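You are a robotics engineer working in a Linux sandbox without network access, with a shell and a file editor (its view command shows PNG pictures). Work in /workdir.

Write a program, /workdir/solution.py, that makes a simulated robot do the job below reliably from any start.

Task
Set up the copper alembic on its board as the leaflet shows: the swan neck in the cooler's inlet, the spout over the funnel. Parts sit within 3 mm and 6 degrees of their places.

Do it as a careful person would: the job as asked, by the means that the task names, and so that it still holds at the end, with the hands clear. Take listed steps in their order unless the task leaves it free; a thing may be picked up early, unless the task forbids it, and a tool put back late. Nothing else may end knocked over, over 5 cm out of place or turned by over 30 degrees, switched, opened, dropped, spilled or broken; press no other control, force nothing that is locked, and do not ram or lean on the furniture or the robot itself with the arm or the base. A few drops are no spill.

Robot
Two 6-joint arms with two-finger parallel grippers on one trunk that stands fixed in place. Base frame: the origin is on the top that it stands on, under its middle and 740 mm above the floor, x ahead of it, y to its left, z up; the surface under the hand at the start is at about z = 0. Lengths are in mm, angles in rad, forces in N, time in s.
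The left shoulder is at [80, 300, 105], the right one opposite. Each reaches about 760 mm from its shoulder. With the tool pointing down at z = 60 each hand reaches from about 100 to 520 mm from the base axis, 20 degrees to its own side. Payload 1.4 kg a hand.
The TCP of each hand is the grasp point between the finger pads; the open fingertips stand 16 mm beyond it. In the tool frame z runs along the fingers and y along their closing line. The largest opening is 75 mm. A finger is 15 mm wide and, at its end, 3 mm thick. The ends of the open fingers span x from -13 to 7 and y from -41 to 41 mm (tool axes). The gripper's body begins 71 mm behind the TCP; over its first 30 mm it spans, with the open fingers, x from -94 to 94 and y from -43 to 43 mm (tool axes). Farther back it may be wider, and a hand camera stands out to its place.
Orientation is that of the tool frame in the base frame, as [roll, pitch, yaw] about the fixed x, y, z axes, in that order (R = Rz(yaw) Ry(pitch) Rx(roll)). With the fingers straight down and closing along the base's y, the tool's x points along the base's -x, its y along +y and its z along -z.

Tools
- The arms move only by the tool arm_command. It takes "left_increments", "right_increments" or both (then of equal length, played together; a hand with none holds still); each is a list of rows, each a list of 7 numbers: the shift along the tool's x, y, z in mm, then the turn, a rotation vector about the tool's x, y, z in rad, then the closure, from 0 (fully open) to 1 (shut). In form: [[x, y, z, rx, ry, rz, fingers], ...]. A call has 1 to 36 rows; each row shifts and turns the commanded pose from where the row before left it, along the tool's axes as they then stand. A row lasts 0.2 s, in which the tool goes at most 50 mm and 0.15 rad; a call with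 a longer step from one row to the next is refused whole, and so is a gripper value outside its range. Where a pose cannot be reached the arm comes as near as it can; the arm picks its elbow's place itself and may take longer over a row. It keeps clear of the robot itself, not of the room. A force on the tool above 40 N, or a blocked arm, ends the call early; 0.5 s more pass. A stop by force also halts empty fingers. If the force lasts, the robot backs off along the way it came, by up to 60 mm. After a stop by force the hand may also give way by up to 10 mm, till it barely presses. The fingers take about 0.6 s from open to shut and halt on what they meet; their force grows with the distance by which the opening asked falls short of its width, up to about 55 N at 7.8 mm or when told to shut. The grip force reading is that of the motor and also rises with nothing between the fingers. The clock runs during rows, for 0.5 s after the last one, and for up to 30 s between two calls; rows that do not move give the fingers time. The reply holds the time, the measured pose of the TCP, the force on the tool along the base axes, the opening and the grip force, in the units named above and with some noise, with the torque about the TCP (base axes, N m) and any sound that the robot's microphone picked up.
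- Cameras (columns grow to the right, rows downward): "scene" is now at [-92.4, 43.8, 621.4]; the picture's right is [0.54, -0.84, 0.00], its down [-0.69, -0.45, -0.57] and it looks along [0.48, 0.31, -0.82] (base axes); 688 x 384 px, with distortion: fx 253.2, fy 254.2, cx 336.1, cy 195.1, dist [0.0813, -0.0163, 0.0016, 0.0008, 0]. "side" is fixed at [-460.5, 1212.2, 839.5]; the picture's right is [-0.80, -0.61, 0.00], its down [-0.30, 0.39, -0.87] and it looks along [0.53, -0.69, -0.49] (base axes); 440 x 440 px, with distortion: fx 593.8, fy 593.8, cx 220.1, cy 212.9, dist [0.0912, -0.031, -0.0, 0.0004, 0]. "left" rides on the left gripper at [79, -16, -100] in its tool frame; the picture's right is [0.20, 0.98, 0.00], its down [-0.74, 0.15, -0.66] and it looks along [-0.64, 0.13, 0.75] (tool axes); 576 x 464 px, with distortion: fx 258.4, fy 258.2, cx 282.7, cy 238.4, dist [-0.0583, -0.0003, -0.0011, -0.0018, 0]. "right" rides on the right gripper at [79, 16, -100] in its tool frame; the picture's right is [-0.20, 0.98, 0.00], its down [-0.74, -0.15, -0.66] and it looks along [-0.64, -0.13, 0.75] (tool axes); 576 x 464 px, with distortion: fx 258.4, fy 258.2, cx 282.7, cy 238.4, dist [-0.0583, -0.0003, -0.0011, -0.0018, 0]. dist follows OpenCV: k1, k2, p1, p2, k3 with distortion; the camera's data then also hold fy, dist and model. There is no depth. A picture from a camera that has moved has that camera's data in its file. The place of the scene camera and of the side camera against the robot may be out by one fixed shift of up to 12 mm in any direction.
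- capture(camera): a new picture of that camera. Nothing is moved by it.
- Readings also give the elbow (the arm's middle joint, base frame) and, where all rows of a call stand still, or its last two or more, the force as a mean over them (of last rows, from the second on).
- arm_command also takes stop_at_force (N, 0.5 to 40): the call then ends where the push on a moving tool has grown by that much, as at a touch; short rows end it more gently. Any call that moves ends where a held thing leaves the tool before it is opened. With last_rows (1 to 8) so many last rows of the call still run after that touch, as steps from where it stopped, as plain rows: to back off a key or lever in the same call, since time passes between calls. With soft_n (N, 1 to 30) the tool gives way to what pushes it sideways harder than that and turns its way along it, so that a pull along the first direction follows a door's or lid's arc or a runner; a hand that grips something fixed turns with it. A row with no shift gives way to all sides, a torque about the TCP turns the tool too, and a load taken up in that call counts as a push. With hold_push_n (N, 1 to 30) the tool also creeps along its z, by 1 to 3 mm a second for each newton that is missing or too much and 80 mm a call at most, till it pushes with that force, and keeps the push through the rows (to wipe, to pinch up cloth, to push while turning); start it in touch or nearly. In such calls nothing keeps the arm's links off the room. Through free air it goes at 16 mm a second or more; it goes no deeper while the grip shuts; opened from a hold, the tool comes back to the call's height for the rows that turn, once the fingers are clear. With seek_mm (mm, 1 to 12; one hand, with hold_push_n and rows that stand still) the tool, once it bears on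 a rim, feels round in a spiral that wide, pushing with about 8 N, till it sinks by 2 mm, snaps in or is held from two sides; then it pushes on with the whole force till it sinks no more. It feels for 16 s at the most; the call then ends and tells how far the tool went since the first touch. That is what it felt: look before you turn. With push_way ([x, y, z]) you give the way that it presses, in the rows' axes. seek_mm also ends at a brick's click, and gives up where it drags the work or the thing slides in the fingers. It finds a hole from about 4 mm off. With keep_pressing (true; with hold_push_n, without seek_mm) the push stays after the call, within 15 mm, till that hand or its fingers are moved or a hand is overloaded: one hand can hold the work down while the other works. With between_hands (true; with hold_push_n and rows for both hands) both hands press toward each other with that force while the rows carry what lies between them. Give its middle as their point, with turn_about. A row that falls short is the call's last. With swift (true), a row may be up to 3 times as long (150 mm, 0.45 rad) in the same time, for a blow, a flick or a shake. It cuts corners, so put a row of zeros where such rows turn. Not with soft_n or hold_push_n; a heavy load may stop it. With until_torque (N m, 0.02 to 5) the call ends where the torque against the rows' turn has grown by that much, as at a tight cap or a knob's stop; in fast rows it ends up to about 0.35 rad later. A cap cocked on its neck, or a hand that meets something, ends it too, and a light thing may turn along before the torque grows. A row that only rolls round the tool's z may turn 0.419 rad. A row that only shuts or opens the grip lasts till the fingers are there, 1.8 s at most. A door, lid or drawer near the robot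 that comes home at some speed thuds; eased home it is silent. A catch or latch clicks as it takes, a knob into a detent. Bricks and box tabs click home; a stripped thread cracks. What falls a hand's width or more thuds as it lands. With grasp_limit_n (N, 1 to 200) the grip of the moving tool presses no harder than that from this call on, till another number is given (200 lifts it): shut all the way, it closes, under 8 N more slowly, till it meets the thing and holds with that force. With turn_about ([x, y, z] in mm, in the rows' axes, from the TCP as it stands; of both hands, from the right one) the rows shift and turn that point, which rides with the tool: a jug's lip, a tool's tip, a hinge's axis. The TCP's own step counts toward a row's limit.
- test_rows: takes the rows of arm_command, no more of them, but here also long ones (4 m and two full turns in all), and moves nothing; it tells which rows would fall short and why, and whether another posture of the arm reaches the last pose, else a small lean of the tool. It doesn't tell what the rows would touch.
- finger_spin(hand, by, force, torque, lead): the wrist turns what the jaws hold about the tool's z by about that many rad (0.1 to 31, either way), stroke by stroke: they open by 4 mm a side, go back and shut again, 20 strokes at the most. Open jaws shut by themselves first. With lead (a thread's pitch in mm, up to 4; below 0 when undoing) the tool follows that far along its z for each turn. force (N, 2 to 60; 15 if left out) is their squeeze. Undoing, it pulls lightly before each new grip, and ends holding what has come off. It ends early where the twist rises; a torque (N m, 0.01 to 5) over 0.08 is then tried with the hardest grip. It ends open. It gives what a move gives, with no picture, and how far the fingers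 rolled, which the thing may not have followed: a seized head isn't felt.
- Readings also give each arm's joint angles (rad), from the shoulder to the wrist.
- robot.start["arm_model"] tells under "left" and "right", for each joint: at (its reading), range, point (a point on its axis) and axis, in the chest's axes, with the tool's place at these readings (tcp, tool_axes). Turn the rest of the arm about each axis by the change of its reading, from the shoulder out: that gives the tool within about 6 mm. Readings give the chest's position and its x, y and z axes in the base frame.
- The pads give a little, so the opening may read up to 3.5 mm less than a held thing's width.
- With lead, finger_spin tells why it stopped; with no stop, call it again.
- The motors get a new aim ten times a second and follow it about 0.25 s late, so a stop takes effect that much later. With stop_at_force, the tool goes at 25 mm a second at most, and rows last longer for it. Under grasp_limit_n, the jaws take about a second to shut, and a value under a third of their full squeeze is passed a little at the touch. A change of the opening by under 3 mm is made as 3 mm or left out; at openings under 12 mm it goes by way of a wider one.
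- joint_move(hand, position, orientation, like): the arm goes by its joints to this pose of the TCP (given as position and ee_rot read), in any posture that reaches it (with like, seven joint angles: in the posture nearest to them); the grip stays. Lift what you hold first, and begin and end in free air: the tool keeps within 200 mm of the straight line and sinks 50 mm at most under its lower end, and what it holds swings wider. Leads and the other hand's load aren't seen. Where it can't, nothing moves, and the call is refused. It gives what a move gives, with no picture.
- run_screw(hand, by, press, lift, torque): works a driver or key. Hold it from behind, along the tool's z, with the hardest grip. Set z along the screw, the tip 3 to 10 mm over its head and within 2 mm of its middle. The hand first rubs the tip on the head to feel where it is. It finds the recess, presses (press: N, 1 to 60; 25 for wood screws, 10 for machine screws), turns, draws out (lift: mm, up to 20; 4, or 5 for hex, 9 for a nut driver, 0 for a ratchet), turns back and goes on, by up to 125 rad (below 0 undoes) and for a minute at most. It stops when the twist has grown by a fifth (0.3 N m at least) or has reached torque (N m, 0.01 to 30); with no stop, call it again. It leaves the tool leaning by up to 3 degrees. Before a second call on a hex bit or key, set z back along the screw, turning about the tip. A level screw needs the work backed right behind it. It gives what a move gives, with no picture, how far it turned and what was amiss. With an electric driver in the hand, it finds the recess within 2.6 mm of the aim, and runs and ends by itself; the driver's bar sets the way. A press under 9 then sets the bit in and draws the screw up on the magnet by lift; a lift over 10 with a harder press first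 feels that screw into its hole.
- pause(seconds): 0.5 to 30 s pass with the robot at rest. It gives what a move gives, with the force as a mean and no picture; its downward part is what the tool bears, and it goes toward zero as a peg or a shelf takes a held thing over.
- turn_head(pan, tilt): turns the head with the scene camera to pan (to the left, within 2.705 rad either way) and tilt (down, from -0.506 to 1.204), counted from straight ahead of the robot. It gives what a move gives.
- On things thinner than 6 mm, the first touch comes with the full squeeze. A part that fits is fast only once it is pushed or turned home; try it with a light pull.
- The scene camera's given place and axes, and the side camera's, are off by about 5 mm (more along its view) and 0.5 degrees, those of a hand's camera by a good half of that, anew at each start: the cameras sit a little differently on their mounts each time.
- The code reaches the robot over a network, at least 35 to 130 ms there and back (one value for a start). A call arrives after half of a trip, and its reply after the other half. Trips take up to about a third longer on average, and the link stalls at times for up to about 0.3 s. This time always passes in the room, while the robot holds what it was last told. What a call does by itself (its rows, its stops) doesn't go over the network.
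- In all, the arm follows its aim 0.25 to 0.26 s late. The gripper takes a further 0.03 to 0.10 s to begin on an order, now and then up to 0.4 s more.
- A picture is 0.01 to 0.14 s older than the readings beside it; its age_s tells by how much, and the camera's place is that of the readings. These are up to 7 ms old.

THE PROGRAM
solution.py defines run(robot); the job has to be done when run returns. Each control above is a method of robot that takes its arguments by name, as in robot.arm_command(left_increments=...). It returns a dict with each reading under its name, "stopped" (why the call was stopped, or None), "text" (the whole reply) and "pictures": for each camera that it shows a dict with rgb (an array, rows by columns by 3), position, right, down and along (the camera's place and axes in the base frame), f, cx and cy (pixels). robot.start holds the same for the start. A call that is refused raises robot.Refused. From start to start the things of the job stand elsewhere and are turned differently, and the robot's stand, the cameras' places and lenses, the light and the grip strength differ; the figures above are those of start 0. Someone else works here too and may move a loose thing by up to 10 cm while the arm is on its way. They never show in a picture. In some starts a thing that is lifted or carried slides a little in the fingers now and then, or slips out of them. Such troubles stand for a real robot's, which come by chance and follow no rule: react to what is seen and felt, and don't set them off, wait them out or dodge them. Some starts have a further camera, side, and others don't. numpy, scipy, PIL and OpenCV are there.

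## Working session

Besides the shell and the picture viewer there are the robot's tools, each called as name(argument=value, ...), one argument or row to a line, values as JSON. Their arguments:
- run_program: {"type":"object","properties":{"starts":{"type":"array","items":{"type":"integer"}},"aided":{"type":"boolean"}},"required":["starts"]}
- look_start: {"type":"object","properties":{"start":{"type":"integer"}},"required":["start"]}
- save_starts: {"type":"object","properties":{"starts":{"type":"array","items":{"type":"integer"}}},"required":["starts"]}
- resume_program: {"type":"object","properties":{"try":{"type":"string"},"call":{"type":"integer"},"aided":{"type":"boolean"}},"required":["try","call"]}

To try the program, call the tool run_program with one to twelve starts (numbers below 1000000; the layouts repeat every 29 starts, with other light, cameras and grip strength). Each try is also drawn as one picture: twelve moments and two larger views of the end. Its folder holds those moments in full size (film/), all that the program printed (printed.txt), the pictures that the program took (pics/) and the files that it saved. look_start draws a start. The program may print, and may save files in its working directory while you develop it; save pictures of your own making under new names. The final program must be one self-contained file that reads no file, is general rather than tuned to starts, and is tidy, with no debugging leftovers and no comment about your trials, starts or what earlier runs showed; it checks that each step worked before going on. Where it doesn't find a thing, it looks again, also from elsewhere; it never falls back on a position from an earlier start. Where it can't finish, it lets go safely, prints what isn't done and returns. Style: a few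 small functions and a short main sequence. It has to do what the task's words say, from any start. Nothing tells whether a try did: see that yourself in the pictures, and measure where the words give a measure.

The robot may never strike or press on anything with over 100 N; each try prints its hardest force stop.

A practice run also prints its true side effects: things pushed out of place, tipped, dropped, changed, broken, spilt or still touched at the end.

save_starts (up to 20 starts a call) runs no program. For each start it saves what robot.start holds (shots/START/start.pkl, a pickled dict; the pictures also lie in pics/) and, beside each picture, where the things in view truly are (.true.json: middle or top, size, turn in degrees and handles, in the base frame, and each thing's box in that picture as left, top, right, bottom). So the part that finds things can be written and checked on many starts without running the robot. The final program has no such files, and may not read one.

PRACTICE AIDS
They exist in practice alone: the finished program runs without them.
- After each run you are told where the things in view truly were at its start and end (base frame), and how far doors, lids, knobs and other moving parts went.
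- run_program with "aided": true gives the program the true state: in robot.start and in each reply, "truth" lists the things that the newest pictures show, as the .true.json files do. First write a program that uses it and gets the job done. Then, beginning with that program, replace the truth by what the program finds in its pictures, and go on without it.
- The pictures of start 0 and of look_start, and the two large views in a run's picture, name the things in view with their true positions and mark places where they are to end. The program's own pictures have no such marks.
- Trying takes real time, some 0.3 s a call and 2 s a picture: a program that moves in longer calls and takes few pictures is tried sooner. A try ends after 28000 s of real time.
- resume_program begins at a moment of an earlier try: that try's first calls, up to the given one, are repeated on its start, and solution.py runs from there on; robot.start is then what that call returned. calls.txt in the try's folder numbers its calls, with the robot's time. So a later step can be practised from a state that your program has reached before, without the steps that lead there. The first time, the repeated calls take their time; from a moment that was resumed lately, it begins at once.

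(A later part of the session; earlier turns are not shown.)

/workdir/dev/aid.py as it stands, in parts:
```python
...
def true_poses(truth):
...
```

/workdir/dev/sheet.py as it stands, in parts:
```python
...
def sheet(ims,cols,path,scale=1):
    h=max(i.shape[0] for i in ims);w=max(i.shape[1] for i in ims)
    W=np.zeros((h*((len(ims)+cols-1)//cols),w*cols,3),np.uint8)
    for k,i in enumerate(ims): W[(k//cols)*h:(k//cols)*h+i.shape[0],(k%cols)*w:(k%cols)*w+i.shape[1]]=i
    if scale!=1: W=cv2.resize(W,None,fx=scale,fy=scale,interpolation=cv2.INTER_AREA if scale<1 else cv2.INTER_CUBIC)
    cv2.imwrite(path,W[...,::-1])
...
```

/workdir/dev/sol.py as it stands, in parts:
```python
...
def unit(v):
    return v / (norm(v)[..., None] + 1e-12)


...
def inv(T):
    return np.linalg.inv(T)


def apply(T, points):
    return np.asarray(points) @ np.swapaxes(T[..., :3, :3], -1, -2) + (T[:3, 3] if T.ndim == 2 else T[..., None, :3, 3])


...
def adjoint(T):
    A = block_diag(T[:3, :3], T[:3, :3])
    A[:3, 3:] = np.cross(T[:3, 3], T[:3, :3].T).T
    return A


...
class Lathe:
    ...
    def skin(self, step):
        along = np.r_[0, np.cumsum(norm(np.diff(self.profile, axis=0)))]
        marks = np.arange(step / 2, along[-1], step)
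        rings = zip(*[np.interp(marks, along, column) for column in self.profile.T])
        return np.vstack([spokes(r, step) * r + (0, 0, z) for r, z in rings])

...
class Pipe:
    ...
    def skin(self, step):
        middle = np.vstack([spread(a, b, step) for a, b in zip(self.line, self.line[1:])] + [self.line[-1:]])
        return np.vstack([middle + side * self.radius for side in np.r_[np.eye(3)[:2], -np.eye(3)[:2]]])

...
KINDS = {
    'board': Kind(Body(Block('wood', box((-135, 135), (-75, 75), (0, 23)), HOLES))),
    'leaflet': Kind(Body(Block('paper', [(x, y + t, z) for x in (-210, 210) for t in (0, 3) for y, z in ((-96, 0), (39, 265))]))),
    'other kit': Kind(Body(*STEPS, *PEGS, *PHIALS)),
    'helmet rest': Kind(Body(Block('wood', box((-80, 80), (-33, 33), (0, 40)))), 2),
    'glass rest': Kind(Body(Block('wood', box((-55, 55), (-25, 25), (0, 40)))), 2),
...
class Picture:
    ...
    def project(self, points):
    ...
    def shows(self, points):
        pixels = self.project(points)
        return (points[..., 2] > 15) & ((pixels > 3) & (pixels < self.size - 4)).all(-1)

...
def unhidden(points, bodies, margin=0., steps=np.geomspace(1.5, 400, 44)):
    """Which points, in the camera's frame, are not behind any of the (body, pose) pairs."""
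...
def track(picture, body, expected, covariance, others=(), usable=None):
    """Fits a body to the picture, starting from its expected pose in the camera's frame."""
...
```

```bash
cd /workdir; export OMP_NUM_THREADS=1 OPENBLAS_NUM_THREADS=1; cat > dev/colour.py <<'E'
from rep import *
out={}
def samples(data,truth,hand):
    pic=Picture(data);cam=pic.given;P=truth;light=np.log(pic.image+8)
    g=np.stack(np.meshgrid(np.arange(100,560,15.),np.arange(-600,600,15.),[0.]),-1).reshape(-1,3);g=apply(inv(cam),g);g=g[pic.shows(g)]
    get=lambda p:cv2.remap(light,pic.project(p)[None].astype('f4'),None,cv2.INTER_LINEAR)[0]
    table=np.median(get(g),0)
    def feat(c): c=c-table;return np.c_[c[:,0]-c[:,1],c[:,2]-c[:,1],c[:,1]]
    out.setdefault('table',[]).append(feat(get(g)))
    for n,T in P.items():
        if n=='other kit': continue
        body=KINDS[n].body;E=inv(cam)@T;others=[(KINDS[m].body,inv(cam)@U) for m,U in P.items() if m!=n]
        S=adjoint(E)*np.array([9,9,2,.005,.005,.02]);m=track(pic,body,E,S@S.T,others)
        if m.quality<.55: continue
        for sh in body.shapes:
            p=sh.skin(3 if body.radius<90 else 8);p=apply(m.T,p);p=p[pic.shows(p)]
            if len(p)==0: continue
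            p=p[unhidden(p-unit(p)*.8,others+[(body,m.T)])]
            if len(p): out.setdefault((n,sh.tone),[]).append(feat(get(p))[::1+len(p)//150])
for s in range(29):
    st=pickle.load(open(f'shots/{s}/start.pkl','rb'));tr=pickle.load(open('truth.pkl','rb'));samples(st['pictures']['scene'],true_poses([d[s] for d in tr.values() if s in d]),0)
import glob
for f in glob.glob('runs/01[15]*/log.pkl')+glob.glob('runs/008*/log.pkl'):
    st,log=pickle.load(open(f,'rb'))
    for tag,c,r in log[:3]:
        if c=='scene': samples(r['pictures'][c],true_poses(r['truth']),0)
pickle.dump(out,open('/tmp/col.pkl','wb'))
ims=[]
for k,v in out.items():
    x=np.vstack(v);print(k,len(v),np.median(x,0),(np.percentile(x,84,0)-np.percentile(x,16,0))/2)
    im=np.full((260,400,3),255,'u1')
    for p in x[::1+len(x)//2500]:
        for o,u in (((60,100),(p[0],p[1])),((260,60),(p[0],p[2]))): cv2.circle(im,(int(o[0]+u[0]*90),int(o[1]-u[1]*70)),0,(200,0,0))
    for o in ((60,100),(260,60)): cv2.drawMarker(im,o,(0,0,0),0,30)
    ims.append(lab(im,str(k)))
sheet(ims,4,'/tmp/a.png')
E
time python dev/colour.py
```

```text
table 59 [-0.02  0.    0.  ] [0.07 0.1  0.3 ]
('board', 'wood') 58 [ 0.11 -0.07 -0.14] [0.04 0.04 0.2 ]
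('burner', 'silver') 15 [-0.05  0.13 -0.17] [0.05 0.14 0.26]
('pot', 'copper') 48 [ 0.44 -0.19 -0.8 ] [0.2  0.16 0.46]
('sieve', 'brass') 47 [ 0.11 -0.34 -0.32] [0.04 0.13 0.23]
('pillar', 'wood') 50 [ 0.25 -0.26 -0.61] [0.12 0.23 0.29]
('pillar', 'brass') 47 [ 0.13 -0.24 -0.35] [0.14 0.18 0.44]
('bottle', 'blue') 47 [-0.07  0.22 -0.69] [0.07 0.21 0.41]
('funnel', 'white') 46 [-0.08  0.23 -0.  ] [0.03 0.04 0.14]
('cooler', 'copper') 37 [ 0.32 -0.14 -0.74] [0.22 0.16 0.48]
('cooler', 'brass') 72 [ 0.23 -0.3  -0.81] [0.22 0.23 0.57]
('helmet', 'copper') 93 [ 0.28 -0.13 -0.53] [0.17 0.15 0.34]
('thermometer', 'white') 39 [-0.02  0.16 -0.01] [0.08 0.04 0.22]
('thermometer', 'red') 39 [ 0.29  0.03 -0.66] [0.18 0.08 0.37]
('leaflet', 'paper') 11 [-0.07  0.23  0.08] [0.04 0.06 0.41]
('helmet rest', 'wood') 17 [ 0.13 -0.08 -0.44] [0.07 0.12 0.36]
('glass rest', 'wood') 16 [ 0.12 -0.08 -0.49] [0.06 0.11 0.26]
('tripod', 'dark') 200 [-0.03  0.07 -0.63] [0.04 0.16 0.24]
('column', 'copper') 49 [ 0.35 -0.26 -0.69] [0.19 0.23 0.4 ]
real	0m48.015s
user	0m46.782s
sys	0m1.308s
```

View /tmp/a.png

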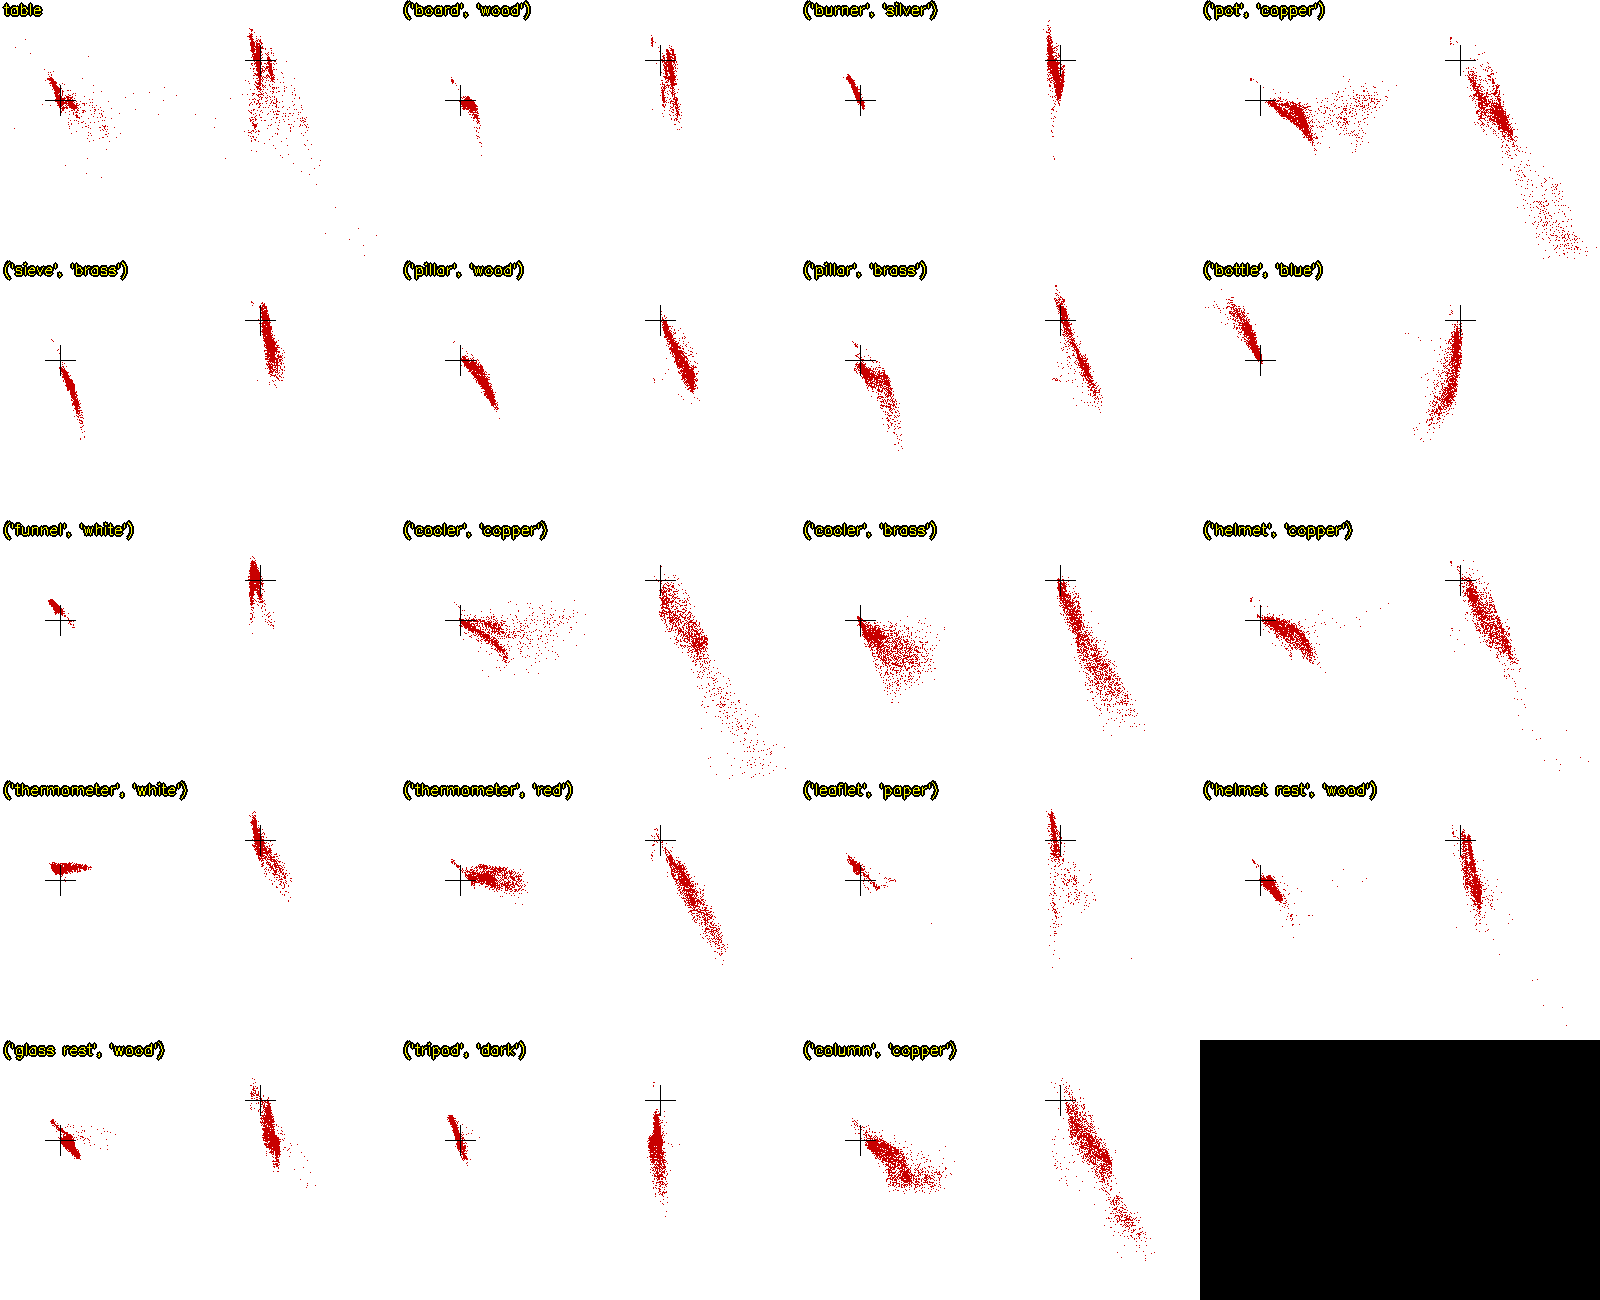

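```bash
cd /workdir; wc -l src/*.py dev/*.py; cat src/01_math.py src/02_shapes.py
```

```text
    94 src/01_math.py
   183 src/02_shapes.py
    90 src/03_parts.py
   116 src/04_kin.py
   159 src/05_picture.py
   132 src/06_fit.py
   166 src/07_arm.py
   157 src/08_bench.py
   103 src/10_plan.py
   119 src/11_handle.py
    54 dev/aid.py
    26 dev/asm.py
    83 dev/ba.py
     6 dev/build.py
    35 dev/calib1.py
    12 dev/calib2.py
     7 dev/calib3.py
    38 dev/calib4.py
    29 dev/collect.py
    36 dev/colour.py
    81 dev/est.py
    48 dev/ex.py
    40 dev/fing.py
    22 dev/fitall.py
    21 dev/fitunder.py
    32 dev/geo.py
    39 dev/geo2.py
    12 dev/ident.py
    53 dev/kin.py
     6 dev/mkV.py
     7 dev/pics.py
    18 dev/plantest.py
    12 dev/plot.py
     8 dev/rect.py
    47 dev/rep.py
    39 dev/replay.py
     9 dev/sheet.py
    35 dev/show.py
  1329 dev/sol.py
   185 dev/vis.py
  3688 total
"""Assembles the copper alembic on its board.

The arms are calibrated against the board by their hand cameras, every part is found and followed by fitting
its shape to the edges in the pictures, and each is steered into its seat by sight, in the leaflet's order.
Lengths are in mm and angles in rad; poses are 4 x 4 matrices.
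"""
from contextlib import suppress
from dataclasses import dataclass, field
from functools import cache, cached_property
from itertools import product

import cv2
import numpy as np
from scipy.linalg import block_diag
from scipy.ndimage import map_coordinates
from scipy.spatial import ConvexHull
from scipy.spatial.transform import Rotation

RANDOM = np.random.default_rng(0)


class Trouble(Exception):
    """A step that did not work."""


# ---------------------------------------------------------------- poses

def norm(v):
    return np.linalg.norm(v, axis=-1)


def unit(v):
    return v / (norm(v)[..., None] + 1e-12)


def wrap(angle, period=2 * np.pi):
    return (angle + period / 2) % period - period / 2


def pose(rotation=np.eye(3), position=(0, 0, 0)):
    T = np.eye(4)
    T[:3, :3], T[:3, 3] = rotation, position
    return T


def shift(x=0., y=0., z=0.):
    return pose(position=(x, y, z))


def spin(axis, angle):
    """The turn about 'x', 'y' or 'z'; an array of angles gives an array of poses."""
    j, k = {'x': (1, 2), 'y': (2, 0), 'z': (0, 1)}[axis]
    T = np.tile(np.eye(4), np.shape(angle) + (1, 1))
    T[..., j, j] = T[..., k, k] = np.cos(angle)
    T[..., k, j], T[..., j, k] = np.sin(angle), -np.sin(angle)
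    return T


def inv(T):
    return np.linalg.inv(T)


def apply(T, points):
    return np.asarray(points) @ np.swapaxes(T[..., :3, :3], -1, -2) + (T[:3, 3] if T.ndim == 2 else T[..., None, :3, 3])


def to_pose(twist):
    return pose(Rotation.from_rotvec(twist[3:]).as_matrix(), twist[:3])


def to_twist(T):
    return np.r_[T[:3, 3], Rotation.from_matrix(T[:3, :3]).as_rotvec()]


def adjoint(T):
    A = block_diag(T[:3, :3], T[:3, :3])
    A[:3, 3:] = np.cross(T[:3, 3], T[:3, :3].T).T
    return A


def heading(T):
    return np.arctan2(T[1, 0], T[0, 0])


def lean(T):
    return np.arccos(np.clip(T[..., 2, 2], -1, 1))


def between(A, B, count):
    """Poses on the straight way from A to B, without A."""
    twist = to_twist(inv(A) @ B)
    return np.array([A @ to_pose(twist * k / count) for k in range(1, count + 1)])


# ---------------------------------------------------------------- shapes
# A shape gives the signed distance of points from it, points on its skin, and the edges that an eye sees on it.

POINT, TANGENT, OUTWARD, RIM, LABEL, WEIGHT, SHAPE = slice(0, 3), slice(3, 6), slice(6, 9), 9, 10, 11, 12


def spread(a, b, step):
    count = max(1, round(norm(b - a) / step))
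    return a + np.outer((np.arange(count) + .5) / count, b - a)


def spokes(radius, step):
    angle = np.linspace(0, 2 * np.pi, max(8, int(2 * np.pi * radius / step)), endpoint=False)
    return np.c_[np.cos(angle), np.sin(angle), 0 * angle]


def line_distance(points, line):
    start, run = line[:-1], np.diff(line, axis=0)
    offset = points[..., None, :] - start
    share = np.clip((offset * run).sum(-1) / (run * run).sum(-1), 0, 1)
    return norm(offset - share[..., None] * run).min(-1)


def straight_edge(a, b, outward, rim, label, eye, step):
    tangent = unit(b - a)
    seen = max(norm(np.cross(tangent, unit(eye - a))), .05)
    points = spread(a, b, step / seen)
    rest = np.r_[tangent, outward, rim, label, min(1, norm(b - a) * seen / step)]
    return np.c_[points, np.tile(rest, (len(points), 1))]


def round_edge(points, spoke, outward, rim, label):
    ones = np.ones(len(points))
    return np.c_[points, spoke[:, [1, 0, 2]] * (-1, 1, 0), outward, rim * ones, label * ones, ones]


class Lathe:
    """A solid of revolution about z. Its profile of (r, z) runs outwards along the bottom, up, and back."""

    def __init__(self, tone, profile):
        self.tone, self.profile = tone, np.array(profile, float)
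        self.normals = unit(np.diff(self.profile, axis=0))[:, ::-1] * (1, -1)
        self.low, self.high = np.array([0, self.profile[:, 1].min() - 4]), self.profile.max(0) + 4

    @cached_property
    def table(self):
        grid = np.stack(np.meshgrid(*[np.arange(a, b + 1, .5) for a, b in zip(self.low, self.high)], indexing='ij'), -1)
        r, z, inside = grid[..., 0], grid[..., 1] + 1e-6, False
        for a, b in zip(self.profile, np.roll(self.profile, -1, 0)):
            if a[1] != b[1]:
                inside ^= ((a[1] > z) != (b[1] > z)) & (r < a[0] + (z - a[1]) * (b[0] - a[0]) / (b[1] - a[1]))
        return line_distance(grid, self.profile) * np.where(inside, -1, 1)

    def distance(self, points):
        flat = np.stack([np.hypot(points[..., 0], points[..., 1]), points[..., 2]], -1)
        near = np.clip(flat, self.low, self.high)
        inner = map_coordinates(self.table, np.moveaxis((near - self.low) * 2, -1, 0), order=1)
        outer = norm(flat - near)
        return np.where(outer > 0, np.maximum(outer + 4, np.hypot(inner, outer)), inner)

    def skin(self, step):
        along = np.r_[0, np.cumsum(norm(np.diff(self.profile, axis=0)))]
        marks = np.arange(step / 2, along[-1], step)
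        rings = zip(*[np.interp(marks, along, column) for column in self.profile.T])
        return np.vstack([spokes(r, step) * r + (0, 0, z) for r, z in rings])

    def edges(self, eye, step):
        found = []
        for i, (r, z) in enumerate(self.profile[1:-1]):
            spoke, (m, n) = spokes(r, step), self.normals[i:i + 2]
            points, below, above = spoke * r + (0, 0, z), spoke * m[0] + (0, 0, m[1]), spoke * n[0] + (0, 0, n[1])
            front = [((eye - points) * normal).sum(1) > 0 for normal in (below, above)]
            rim = (front[0] != front[1]) & (m[0] * n[1] > m[1] * n[0])
            crease = front[0] & front[1] & (m @ n < .8)
            found.append(round_edge(points, spoke, unit(below + above), rim, 2 * i + 1)[rim | crease])
        for i, (a, b, n) in enumerate(zip(self.profile, self.profile[1:], self.normals)):
            cosine = (a[0] - n[1] * (eye[2] - a[1]) / n[0]) / (norm(eye[:2]) + 1e-6) if n[0] > .05 else 1
            for sign in (1, -1) if abs(cosine) < 1 else ():
                angle = np.arctan2(eye[1], eye[0]) + sign * np.arccos(cosine)
                lifted = [np.array([r * np.cos(angle), r * np.sin(angle), z]) for r, z in (a, b, n)]
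                found.append(straight_edge(*lifted, 1, 2 * i, eye, step))
        return np.vstack(found)


class Pipe:
    """A round rod along a line of points."""

    def __init__(self, tone, radius, line):
        self.tone, self.radius, self.line = tone, radius, np.array(line, float)

    def distance(self, points):
        return line_distance(points, self.line) - self.radius

    def skin(self, step):
        middle = np.vstack([spread(a, b, step) for a, b in zip(self.line, self.line[1:])] + [self.line[-1:]])
        return np.vstack([middle + side * self.radius for side in np.r_[np.eye(3)[:2], -np.eye(3)[:2]]])

    def edges(self, eye, step):
        found = []
        for i, (a, b) in enumerate(zip(self.line, self.line[1:])):
            tangent = unit(b - a)
            toward = eye - a - (eye - a) @ tangent * tangent
            cosine = min(1, self.radius / norm(toward))
            for sign in (1, -1):
                n = cosine * unit(toward) + sign * np.sqrt(1 - cosine ** 2) * np.cross(tangent, unit(toward))
                found.append(straight_edge(a + self.radius * n, b + self.radius * n, n, 1, i, eye, step))
        return np.vstack(found)


class Block:
    """The convex hull of some corners, with round holes (x, y, radius, depth) in its top."""

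    def __init__(self, tone, corners, holes=()):
        hull = ConvexHull(corners)
        self.tone, self.holes, self.corners, self.top = tone, holes, hull.points, hull.points[:, 2].max()
        self.planes, normal = np.unique(hull.equations.round(6), axis=0), hull.equations[:, :3]
        self.lines = [(*hull.points[np.delete(hull.simplices[i], k)], normal[i], normal[j])
                      for i, neighbours in enumerate(hull.neighbors) for k, j in enumerate(neighbours)
                      if i < j and normal[i] @ normal[j] < .999]

    def distance(self, points):
        distance = (points @ self.planes[:, :3].T + self.planes[:, 3]).max(-1)
        for x, y, radius, depth in self.holes:
            distance = np.maximum(distance, np.minimum(radius - norm(points[..., :2] - (x, y)), points[..., 2] - self.top + depth))
        return distance

    def skin(self, step):
        low, high = self.corners.min(0), self.corners.max(0)
        grid = np.stack(np.meshgrid(*[np.linspace(a, b, int((b - a) / step) + 2) for a, b in zip(low, high)]), -1).reshape(-1, 3)
        return grid[np.abs(self.distance(grid)) < .5]

    def edges(self, eye, step):
        found = [np.zeros((0, SHAPE))]
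        for i, (a, b, m, n) in enumerate(self.lines):
            fronts = int((eye - a) @ m > 0) + int((eye - a) @ n > 0)
            if fronts:
                found.append(straight_edge(a, b, unit(m + n), fronts == 1, i, eye, 1.5 * step))
        for i, (x, y, radius, _) in enumerate(self.holes if eye[2] > self.top else ()):
            spoke = spokes(radius, step)
            found.append(round_edge(spoke * radius + (x, y, self.top), spoke, unit((0, 0, 1) - spoke), 0, 100 + i))
        return np.vstack(found)


def box(xs, ys, zs):
    return [(x, y, z) for x in xs for y in ys for z in zs]


class Body:
    """Shapes that move together."""

    def __init__(self, *shapes):
        self.shapes = shapes

    @cached_property
    def bounds(self):
        points = np.vstack([shape.corners if isinstance(shape, Block) else shape.skin(2) for shape in self.shapes])
        return points.min(0) - 1, points.max(0) + 1

    @cached_property
    def middle(self):
        return sum(self.bounds) / 2

    @cached_property
    def radius(self):
        return norm(self.bounds[1] - self.middle)

    @cached_property
    def skin(self):
        return np.vstack([shape.skin(9) for shape in self.shapes])

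    def distance(self, points, within=50):
        """Signed distances, exact only up to `within`."""
        distance = norm(points - np.clip(points, *self.bounds))
        near = distance <= within
        if near.any():
            distance[near] = np.min([shape.distance(points[near]) for shape in self.shapes], axis=0)
        return distance

    def edges(self, eye, step):
        found = [shape.edges(eye, step) for shape in self.shapes]
        return np.vstack([np.c_[edges, np.full(len(edges), i)] for i, edges in enumerate(found)])
```

```bash
cd /workdir; cat src/03_parts.py src/04_kin.py
```

```text
# ---------------------------------------------------------------- the things of the job

@dataclass(frozen=True)
class Grip:
    """Where the pads meet a part: their middle in its frame, the width there, and the opening to come with."""
    y: float
    z: float
    width: float
    opening: float = 75.
    merit: float = 1.


@dataclass
class Kind:
    """A thing's shape and symmetry (0 if round); for a part also its seat, how deep it enters, its grips,
    and how it rests on the table (None if it cannot stand)."""
    body: Body
    symmetry: int = 1
    support: str = None
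    seat: tuple = None
    depth: float = 0.
    grips: tuple = ()
    squeeze: float = 40.
    rest: np.ndarray = field(default_factory=shift)
    feet: tuple = ((0, 0, 0),)
    home: tuple = None


def turned(tone, *numbers):
    return Lathe(tone, np.reshape(numbers, (-1, 2)))


LEGS = [(42 * np.cos(angle), 42 * np.sin(angle)) for angle in np.radians([30, 150, 270])]
HOLES = [(-70, 20, 26, 8), (75, 20, 12.3, 14), (75, -37, 21, 8)] + [(x - 70, y + 20, 4.2, 12) for x, y in LEGS]
STEPS = [Block('pale', box((x - 8, x + 8), ys, (0, z))) for x in (0, 65)
         for ys, z in (((-93, -57), 160), ((-57, -7), 122), ((-7, 43), 84), ((43, 93), 46))]
PEGS = [Pipe('brass', 3, [(x, y, z), (x, y, z + 21)]) for x in (0, 65) for y, z in ((-75, 160), (-32, 122))]
PHIALS = [Pipe('phial', 14, [(x, y, 14), (x, y, 62)]) for x in (-185, -123, -61) for y in (0, 62, 124, 186)]

KINDS = {
    'board': Kind(Body(Block('wood', box((-135, 135), (-75, 75), (0, 23)), HOLES))),
    'leaflet': Kind(Body(Block('paper', [(x, y + t, z) for x in (-210, 210) for t in (0, 3) for y, z in ((-96, 0), (39, 265))]))),
    'other kit': Kind(Body(*STEPS, *PEGS, *PHIALS)),
    'helmet rest': Kind(Body(Block('wood', box((-80, 80), (-33, 33), (0, 40)))), 2),
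    'glass rest': Kind(Body(Block('wood', box((-55, 55), (-25, 25), (0, 40)))), 2),
    'burner': Kind(
        Body(turned('silver', 0, 0, 24.9, 0, 24.9, 26.1, 21.4, 31.6, 18.3, 33.6, 8.9, 36.3, 8.9, 42.2, 3.1, 44.7, 3.1, 50.5, 1.9, 52.2, 0, 52.2)),
        0, 'board', (-70, 20, 15), 8, (Grip(0, 28, 50, 70), Grip(0, 28, 50, 61, .5), Grip(0, 52, 18, 32, .25))),
    'tripod': Kind(
        Body(turned('dark', 33.2, 76, 33.2, 72.2, 46.8, 72.2, 46.8, 80, 33.2, 80, 33.2, 76),
             *[Pipe('dark', 3.3, [(x, y, 2), (x, y, 72)]) for x, y in LEGS]),
        3, 'board', (-70, 20, 11), 12, (Grip(39, 80, 16, 42), Grip(-39, 80, 16, 42)), feet=[(x, y, 0) for x, y in LEGS]),
    'pot': Kind(
        Body(turned('copper', 0, 0, 28, 0, 31.4, 3.1, 31.4, 8.1, 41.8, 8.1, 45.5, 14, 49.1, 24, 50.4, 30, 50.2, 36, 49.2, 42, 47.7, 48,
                    44.8, 53, 41.6, 58, 36.1, 64.6, 27.8, 70.2, 27.8, 91.8, 25.5, 91.8, 25.5, 10, 0, 10)),
        0, 'tripod', (0, 0, 72), 8, (Grip(0, 90, 55),)),
    'sieve': Kind(
        Body(turned('brass', 0, 0, 20.8, 0, 23.6, 3, 23.6, 16, 27.5, 16, 27.5, 19, 2.9, 19, 2.9, 30, 6.8, 30, 6.8, 41, 5.4, 42, 0, 42)),
        0, 'pot', (0, 0, 76), 16, (Grip(0, 39.5, 14, 44),)),
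    'column': Kind(
        Body(turned('copper', 23.2, 40, 23.2, 12, 29, 12, 29, 0, 32.4, 0, 32.4, 16, 25.9, 22, 25.9, 62.2, 23.2, 62.2, 23.2, 40)),
        0, 'pot', (0, 0, 83), 12, (Grip(0, 50, 52),)),
    'pillar': Kind(
        Body(turned('wood', 0, 0, 10.3, 0, 11.7, 1.5, 11.7, 14.5, 15.8, 14.5, 15.8, 22.6, 10.9, 33.4, 12.8, 58, 11, 83.7, 16, 92, 16, 104, 0, 104),
             turned('brass', 0, 103.5, 7.9, 103.5, 7.9, 114.5, 6.4, 116, 0, 116)),
        0, 'board', (75, 20, 9), 14, (Grip(0, 102, 32, 62),), home=('helmet rest', (55, 0, 26))),
    'bottle': Kind(
        Body(turned('blue', 0, 0, 19.8, 0, 19.8, 37.2, 8.9, 49.3, 8.9, 59.7, 6.1, 59.7, 6.1, 30, 0, 30)),
        0, 'board', (75, -37, 15), 8, (Grip(0, 32, 40, 68),)),
    'funnel': Kind(
        Body(turned('white', 0, 0, 2.3, 0, 4.1, 1.6, 4.1, 20.5, 9, 20.5, 9, 23.7, 19.2, 36.7, 19.2, 44.2, 17.2, 44.2, 17.2, 37, 2, 23.5, 0, 23.5)),
        0, 'bottle', (0, 0, 40), 20, (Grip(0, 44, 38, 64),), 20, None, home=('glass rest', (30, 0, 20))),
    'cooler': Kind(
        Body(turned('copper', 0, 0, 29.4, 0, 29.4, 80.2, 26.4, 80.2, 26.4, 14, 0, 14),
             turned('brass', 0, 82.4, 9, 82.4, 9, 100.3, 7, 100.3, 7, 85, 0, 85),
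             Pipe('brass', 2.6, [(0, -28, 23), (0, -53.4, 18.6), (0, -57.3, 13.6), (0, -57.3, 6)])),
        1, 'pillar', (0, 0, 104), 12, (Grip(0, 64, 58),)),
    'helmet': Kind(
        Body(turned('copper', 0, 0, 20, 0, 22, 2.2, 22, 14.5, 28.1, 14.5, 28.1, 30.3, 26.5, 38.6, 21.1, 45.6, 15.3, 51.6, 10.4, 54.3,
                    10.4, 66, 6.8, 66, 6.8, 10, 0, 10),
             Pipe('copper', 3.8, [(20, 0, 35.5), (41, 0, 54.6), (49, 0, 59.9), (58, 0, 60.2), (131, 0, 38.8), (139, 0, 34.7),
                                  (143.9, 0, 27), (145.3, 0, 21.6), (145.3, 0, -11)])),
        1, 'column', (0, 0, 48), 14, (Grip(0, 33, 57), Grip(0, 70, 21, 44)), rest=shift(z=2.2) @ spin('y', -.1),
        feet=[(0, 0, 0), (145, 0, -13)], home=('helmet rest', (-45, 0, 26))),
    'thermometer': Kind(
        Body(turned('white', 0, 45, 3.7, 45, 3.7, 97, 2, 100, 0, 100),
             turned('red', 0, 0, 1.6, 0, 2.9, 1, 2.9, 20, 4.9, 20, 6.2, 21.3, 6.2, 32, 8.9, 32, 8.9, 46, 0, 46)),
        0, 'helmet', (0, 0, 34), 32, (Grip(0, 51, 18, 44), Grip(0, 68, 7.4, 40)), 15, None, home=('glass rest', (30, 0, 8))),
}
ORDER = ('burner', 'tripod', 'pot', 'sieve', 'column', 'pillar', 'bottle', 'funnel', 'cooler', 'helmet', 'thermometer')
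# ---------------------------------------------------------------- the robot's build

SIDE = {'left': 1, 'right': -1}
LOWEST = np.array([-2.583, -1.535, .035, -1.535, .035, -2.059])
HIGHEST = np.array([3.019, 2.059, 3.054, 1.535, 3.106, 2.059])
PARKED = np.array([0, -.7, 1.7, .5, np.pi / 2, 0])
UPPER_ARM, FOREARM, FOREARM_BEND, WRIST, HAND, HAND_OFFSET = 264., 245., 60., 74., 166.3, 44.
OPENING = 75.


def links(hand, q):
    """The frames of the six links, the tool last, for joint angles of any leading shape."""
    side, q = SIDE[hand], np.moveaxis(np.asarray(q), -1, 0)
    frames = [shift(60, 300 * side, 105) @ spin('z', -side * q[0])]
    for step in (shift(x=20) @ spin('y', q[1]), shift(z=UPPER_ARM) @ spin('y', q[2]),
                 shift(-FOREARM_BEND, 0, FOREARM) @ spin('y', q[3]),
                 shift(z=WRIST) @ spin('x', side * (np.pi / 2 - q[4])),
                 spin('z', -side * q[5]) @ shift(HAND_OFFSET, 0, HAND)):
        frames.append(frames[-1] @ step)
    return np.array(frames)


def joint_angles(hand, T, stretch=.975):
    """The joint angles for tool poses of any leading shape; the elbow is out of range where they are too far."""
    side = SIDE[hand]
    x, y, z = np.moveaxis((T @ (-HAND_OFFSET, 0, -HAND, 1))[..., :3] - (60, 300 * side, 105), -1, 0)
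    yaw = np.arctan2(y, x)
    R = spin('z', -yaw) @ T
    pitch = (np.arctan2(R[..., 0, 2], R[..., 2, 2]) + 1) % (2 * np.pi) - 1
    swing = -np.arcsin(np.clip(R[..., 1, 2], -1, 1))
    R = spin('x', -swing) @ spin('y', -pitch) @ R
    out, up = np.hypot(x, y) - 20 - WRIST * np.sin(pitch), z - WRIST * np.cos(pitch)
    length = np.hypot(FOREARM, FOREARM_BEND)
    cosine = (out ** 2 + up ** 2 - UPPER_ARM ** 2 - length ** 2) / (2 * UPPER_ARM * length)
    bend = np.arccos(np.clip(cosine, -1, 1))
    shoulder = np.arctan2(out, up) - np.arctan2(length * np.sin(bend), UPPER_ARM + length * np.cos(bend))
    elbow = np.where(np.abs(cosine) <= stretch, bend + np.arctan2(FOREARM_BEND, FOREARM), -1)
    return np.stack([-side * yaw, shoulder, elbow, pitch - shoulder - elbow, np.pi / 2 - side * swing,
                     -side * np.arctan2(R[..., 1, 0], R[..., 0, 0])], -1)


def slack(q):
    """How far the joints are from their ends, and the wrist from the first joint's axis, where the arm cannot steer."""
    upper, fore, wrist = np.moveaxis(np.cumsum(q[..., 1:4], -1), -1, 0)
    radius = 20 + UPPER_ARM * np.sin(upper) + FOREARM * np.sin(fore) - FOREARM_BEND * np.cos(fore) + WRIST * np.sin(wrist)
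    return np.minimum(np.minimum(q - LOWEST, HIGHEST - q).min(-1), (radius - 20) / 300)


def aim(azimuth, tilt):
    """The tool's turn with its fingers tilted from straight down toward the azimuth, closing level."""
    return spin('z', azimuth) @ spin('y', np.pi - tilt)


def weight_torques(hand, frames):
    """The arm's own weight as torques on joints 2 to 5, in N m."""
    masses = [(1, (0, 0, 130), 1.5), (2, (-50, 0, 120), 1.), (3, (0, 0, 60), .8), (5, (-44, 0, -110), .8)]
    axes = [frames[1][..., :3, 1], frames[2][..., :3, 1], frames[3][..., :3, 1], -SIDE[hand] * frames[4][..., :3, 0]]
    torques = np.zeros(frames.shape[1:-2] + (4,))
    for link, centre, mass in masses:
        for j, axis in enumerate(axes[:link]):
            arm = (frames[link] @ (*centre, 1))[..., :3] - frames[j + 1][..., :3, 3]
            torques[..., j] += .00981 * mass * (arm[..., 0] * axis[..., 1] - arm[..., 1] * axis[..., 0])
    return torques


@cache
def fingers(width):
    """Both fingers at this opening, from cross sections (z, near x, far x, thickness, gap)."""
    sections = [(14.2, 7.5, -4.7, 2.5, 0), (-12.6, 8, -27.4, 6.8, .6), (-52, 8.2, -63.5, 23, 2.5)]
    blocks = []
    for side in (1, -1):
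        cuts = [[(x, side * (width / 2 + y), z) for x, y in ((near, gap), (near, thick), (far, gap), (.7 * far + .3 * near, gap + 2.5))]
                for z, near, far, thick, gap in sections]
        blocks += [Block('dark', cuts[0] + cuts[1]), Block('dark', cuts[1] + cuts[2])]
    return Body(*blocks)


PALM = Body(Block('dark', box((-96, 12), (-64, 64), (-90, -52))))


@cache
def hand_body(hand):
    """The hand behind its fingers, with the stick that carries the camera."""
    y = -16 * SIDE[hand]
    return Body(*PALM.shapes, Pipe('dark', 36, [(-44, 0, -170), (-44, 0, -100)]), Pipe('dark', 9, [(-20, 0, -122), (65, y, -114)]),
                Pipe('dark', 20, [(78, y, -112), (86, y, -112)]))


def beads(a, b, radius, step):
    a, b = np.array(a, float), np.array(b, float)
    points = np.linspace(a, b, int(norm(b - a) / step) + 2)
    return np.c_[points, np.full(len(points), radius)]


ARM_BALLS = {1: beads((0, 0, 110), (0, 0, 264), 46, 50),
             2: np.vstack([beads((-60, 0, 0), (-60, 0, 245), 42, 45)]),
             3: np.array([(-62, 0, 74, 44), (0, 0, 74, 40)], float)}


@cache
def hand_balls(hand, width):
    """Balls (x, y, z, radius) in the tool's frame that cover the hand and its camera."""
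    balls = [beads((-44, 0, -170), (-44, 0, -100), 34, 25), beads((-20, 0, -122), (65, -16 * SIDE[hand], -114), 9, 15),
             [(82, -16 * SIDE[hand], -112, 22)]]
    balls += [beads((x, -36, -78), (x, 36, -78), 18, 18) for x in (-80, -56, -32, -8)]
    for side in (1, -1):
        y = side * width / 2
        balls += [beads((x, y + side * 1.5, 13), (x2, y + side * 4, -12), 2, 4) for x, x2 in ((6, 6), (1, -10), (-3.5, -25))]
        balls += [beads((x, y + side * 4.5, -16), (x2, y + side * 13, -54), 4.5, 7) for x, x2 in ((4, 4), (-12, -30), (-26, -60))]
        balls += [beads((2, y + side * 11, -30), (2, y + side * 21, -54), 5, 8), beads((0, y + side * 14, -64), (-84, y + side * 14, -64), 12, 14)]
    return np.vstack(balls)


FOOT = Body(Block('dark', box((-38, 38), (-102, 102), (0, 8))), Lathe('dark', [(0, 0), (45, 0), (45, 60), (62, 70), (62, 150), (0, 150)]))
POST = Body(Lathe('dark', [(0, 0), (60, 0), (60, 50), (48, 60), (48, 120), (0, 120)]), Pipe('dark', 28, [(0, 0, 80), (-160, 0, 400), (-120, 0, 640)]))
TRUNK = [(POST, shift()), (FOOT, shift(60, 300)), (FOOT, shift(60, -300))]
```

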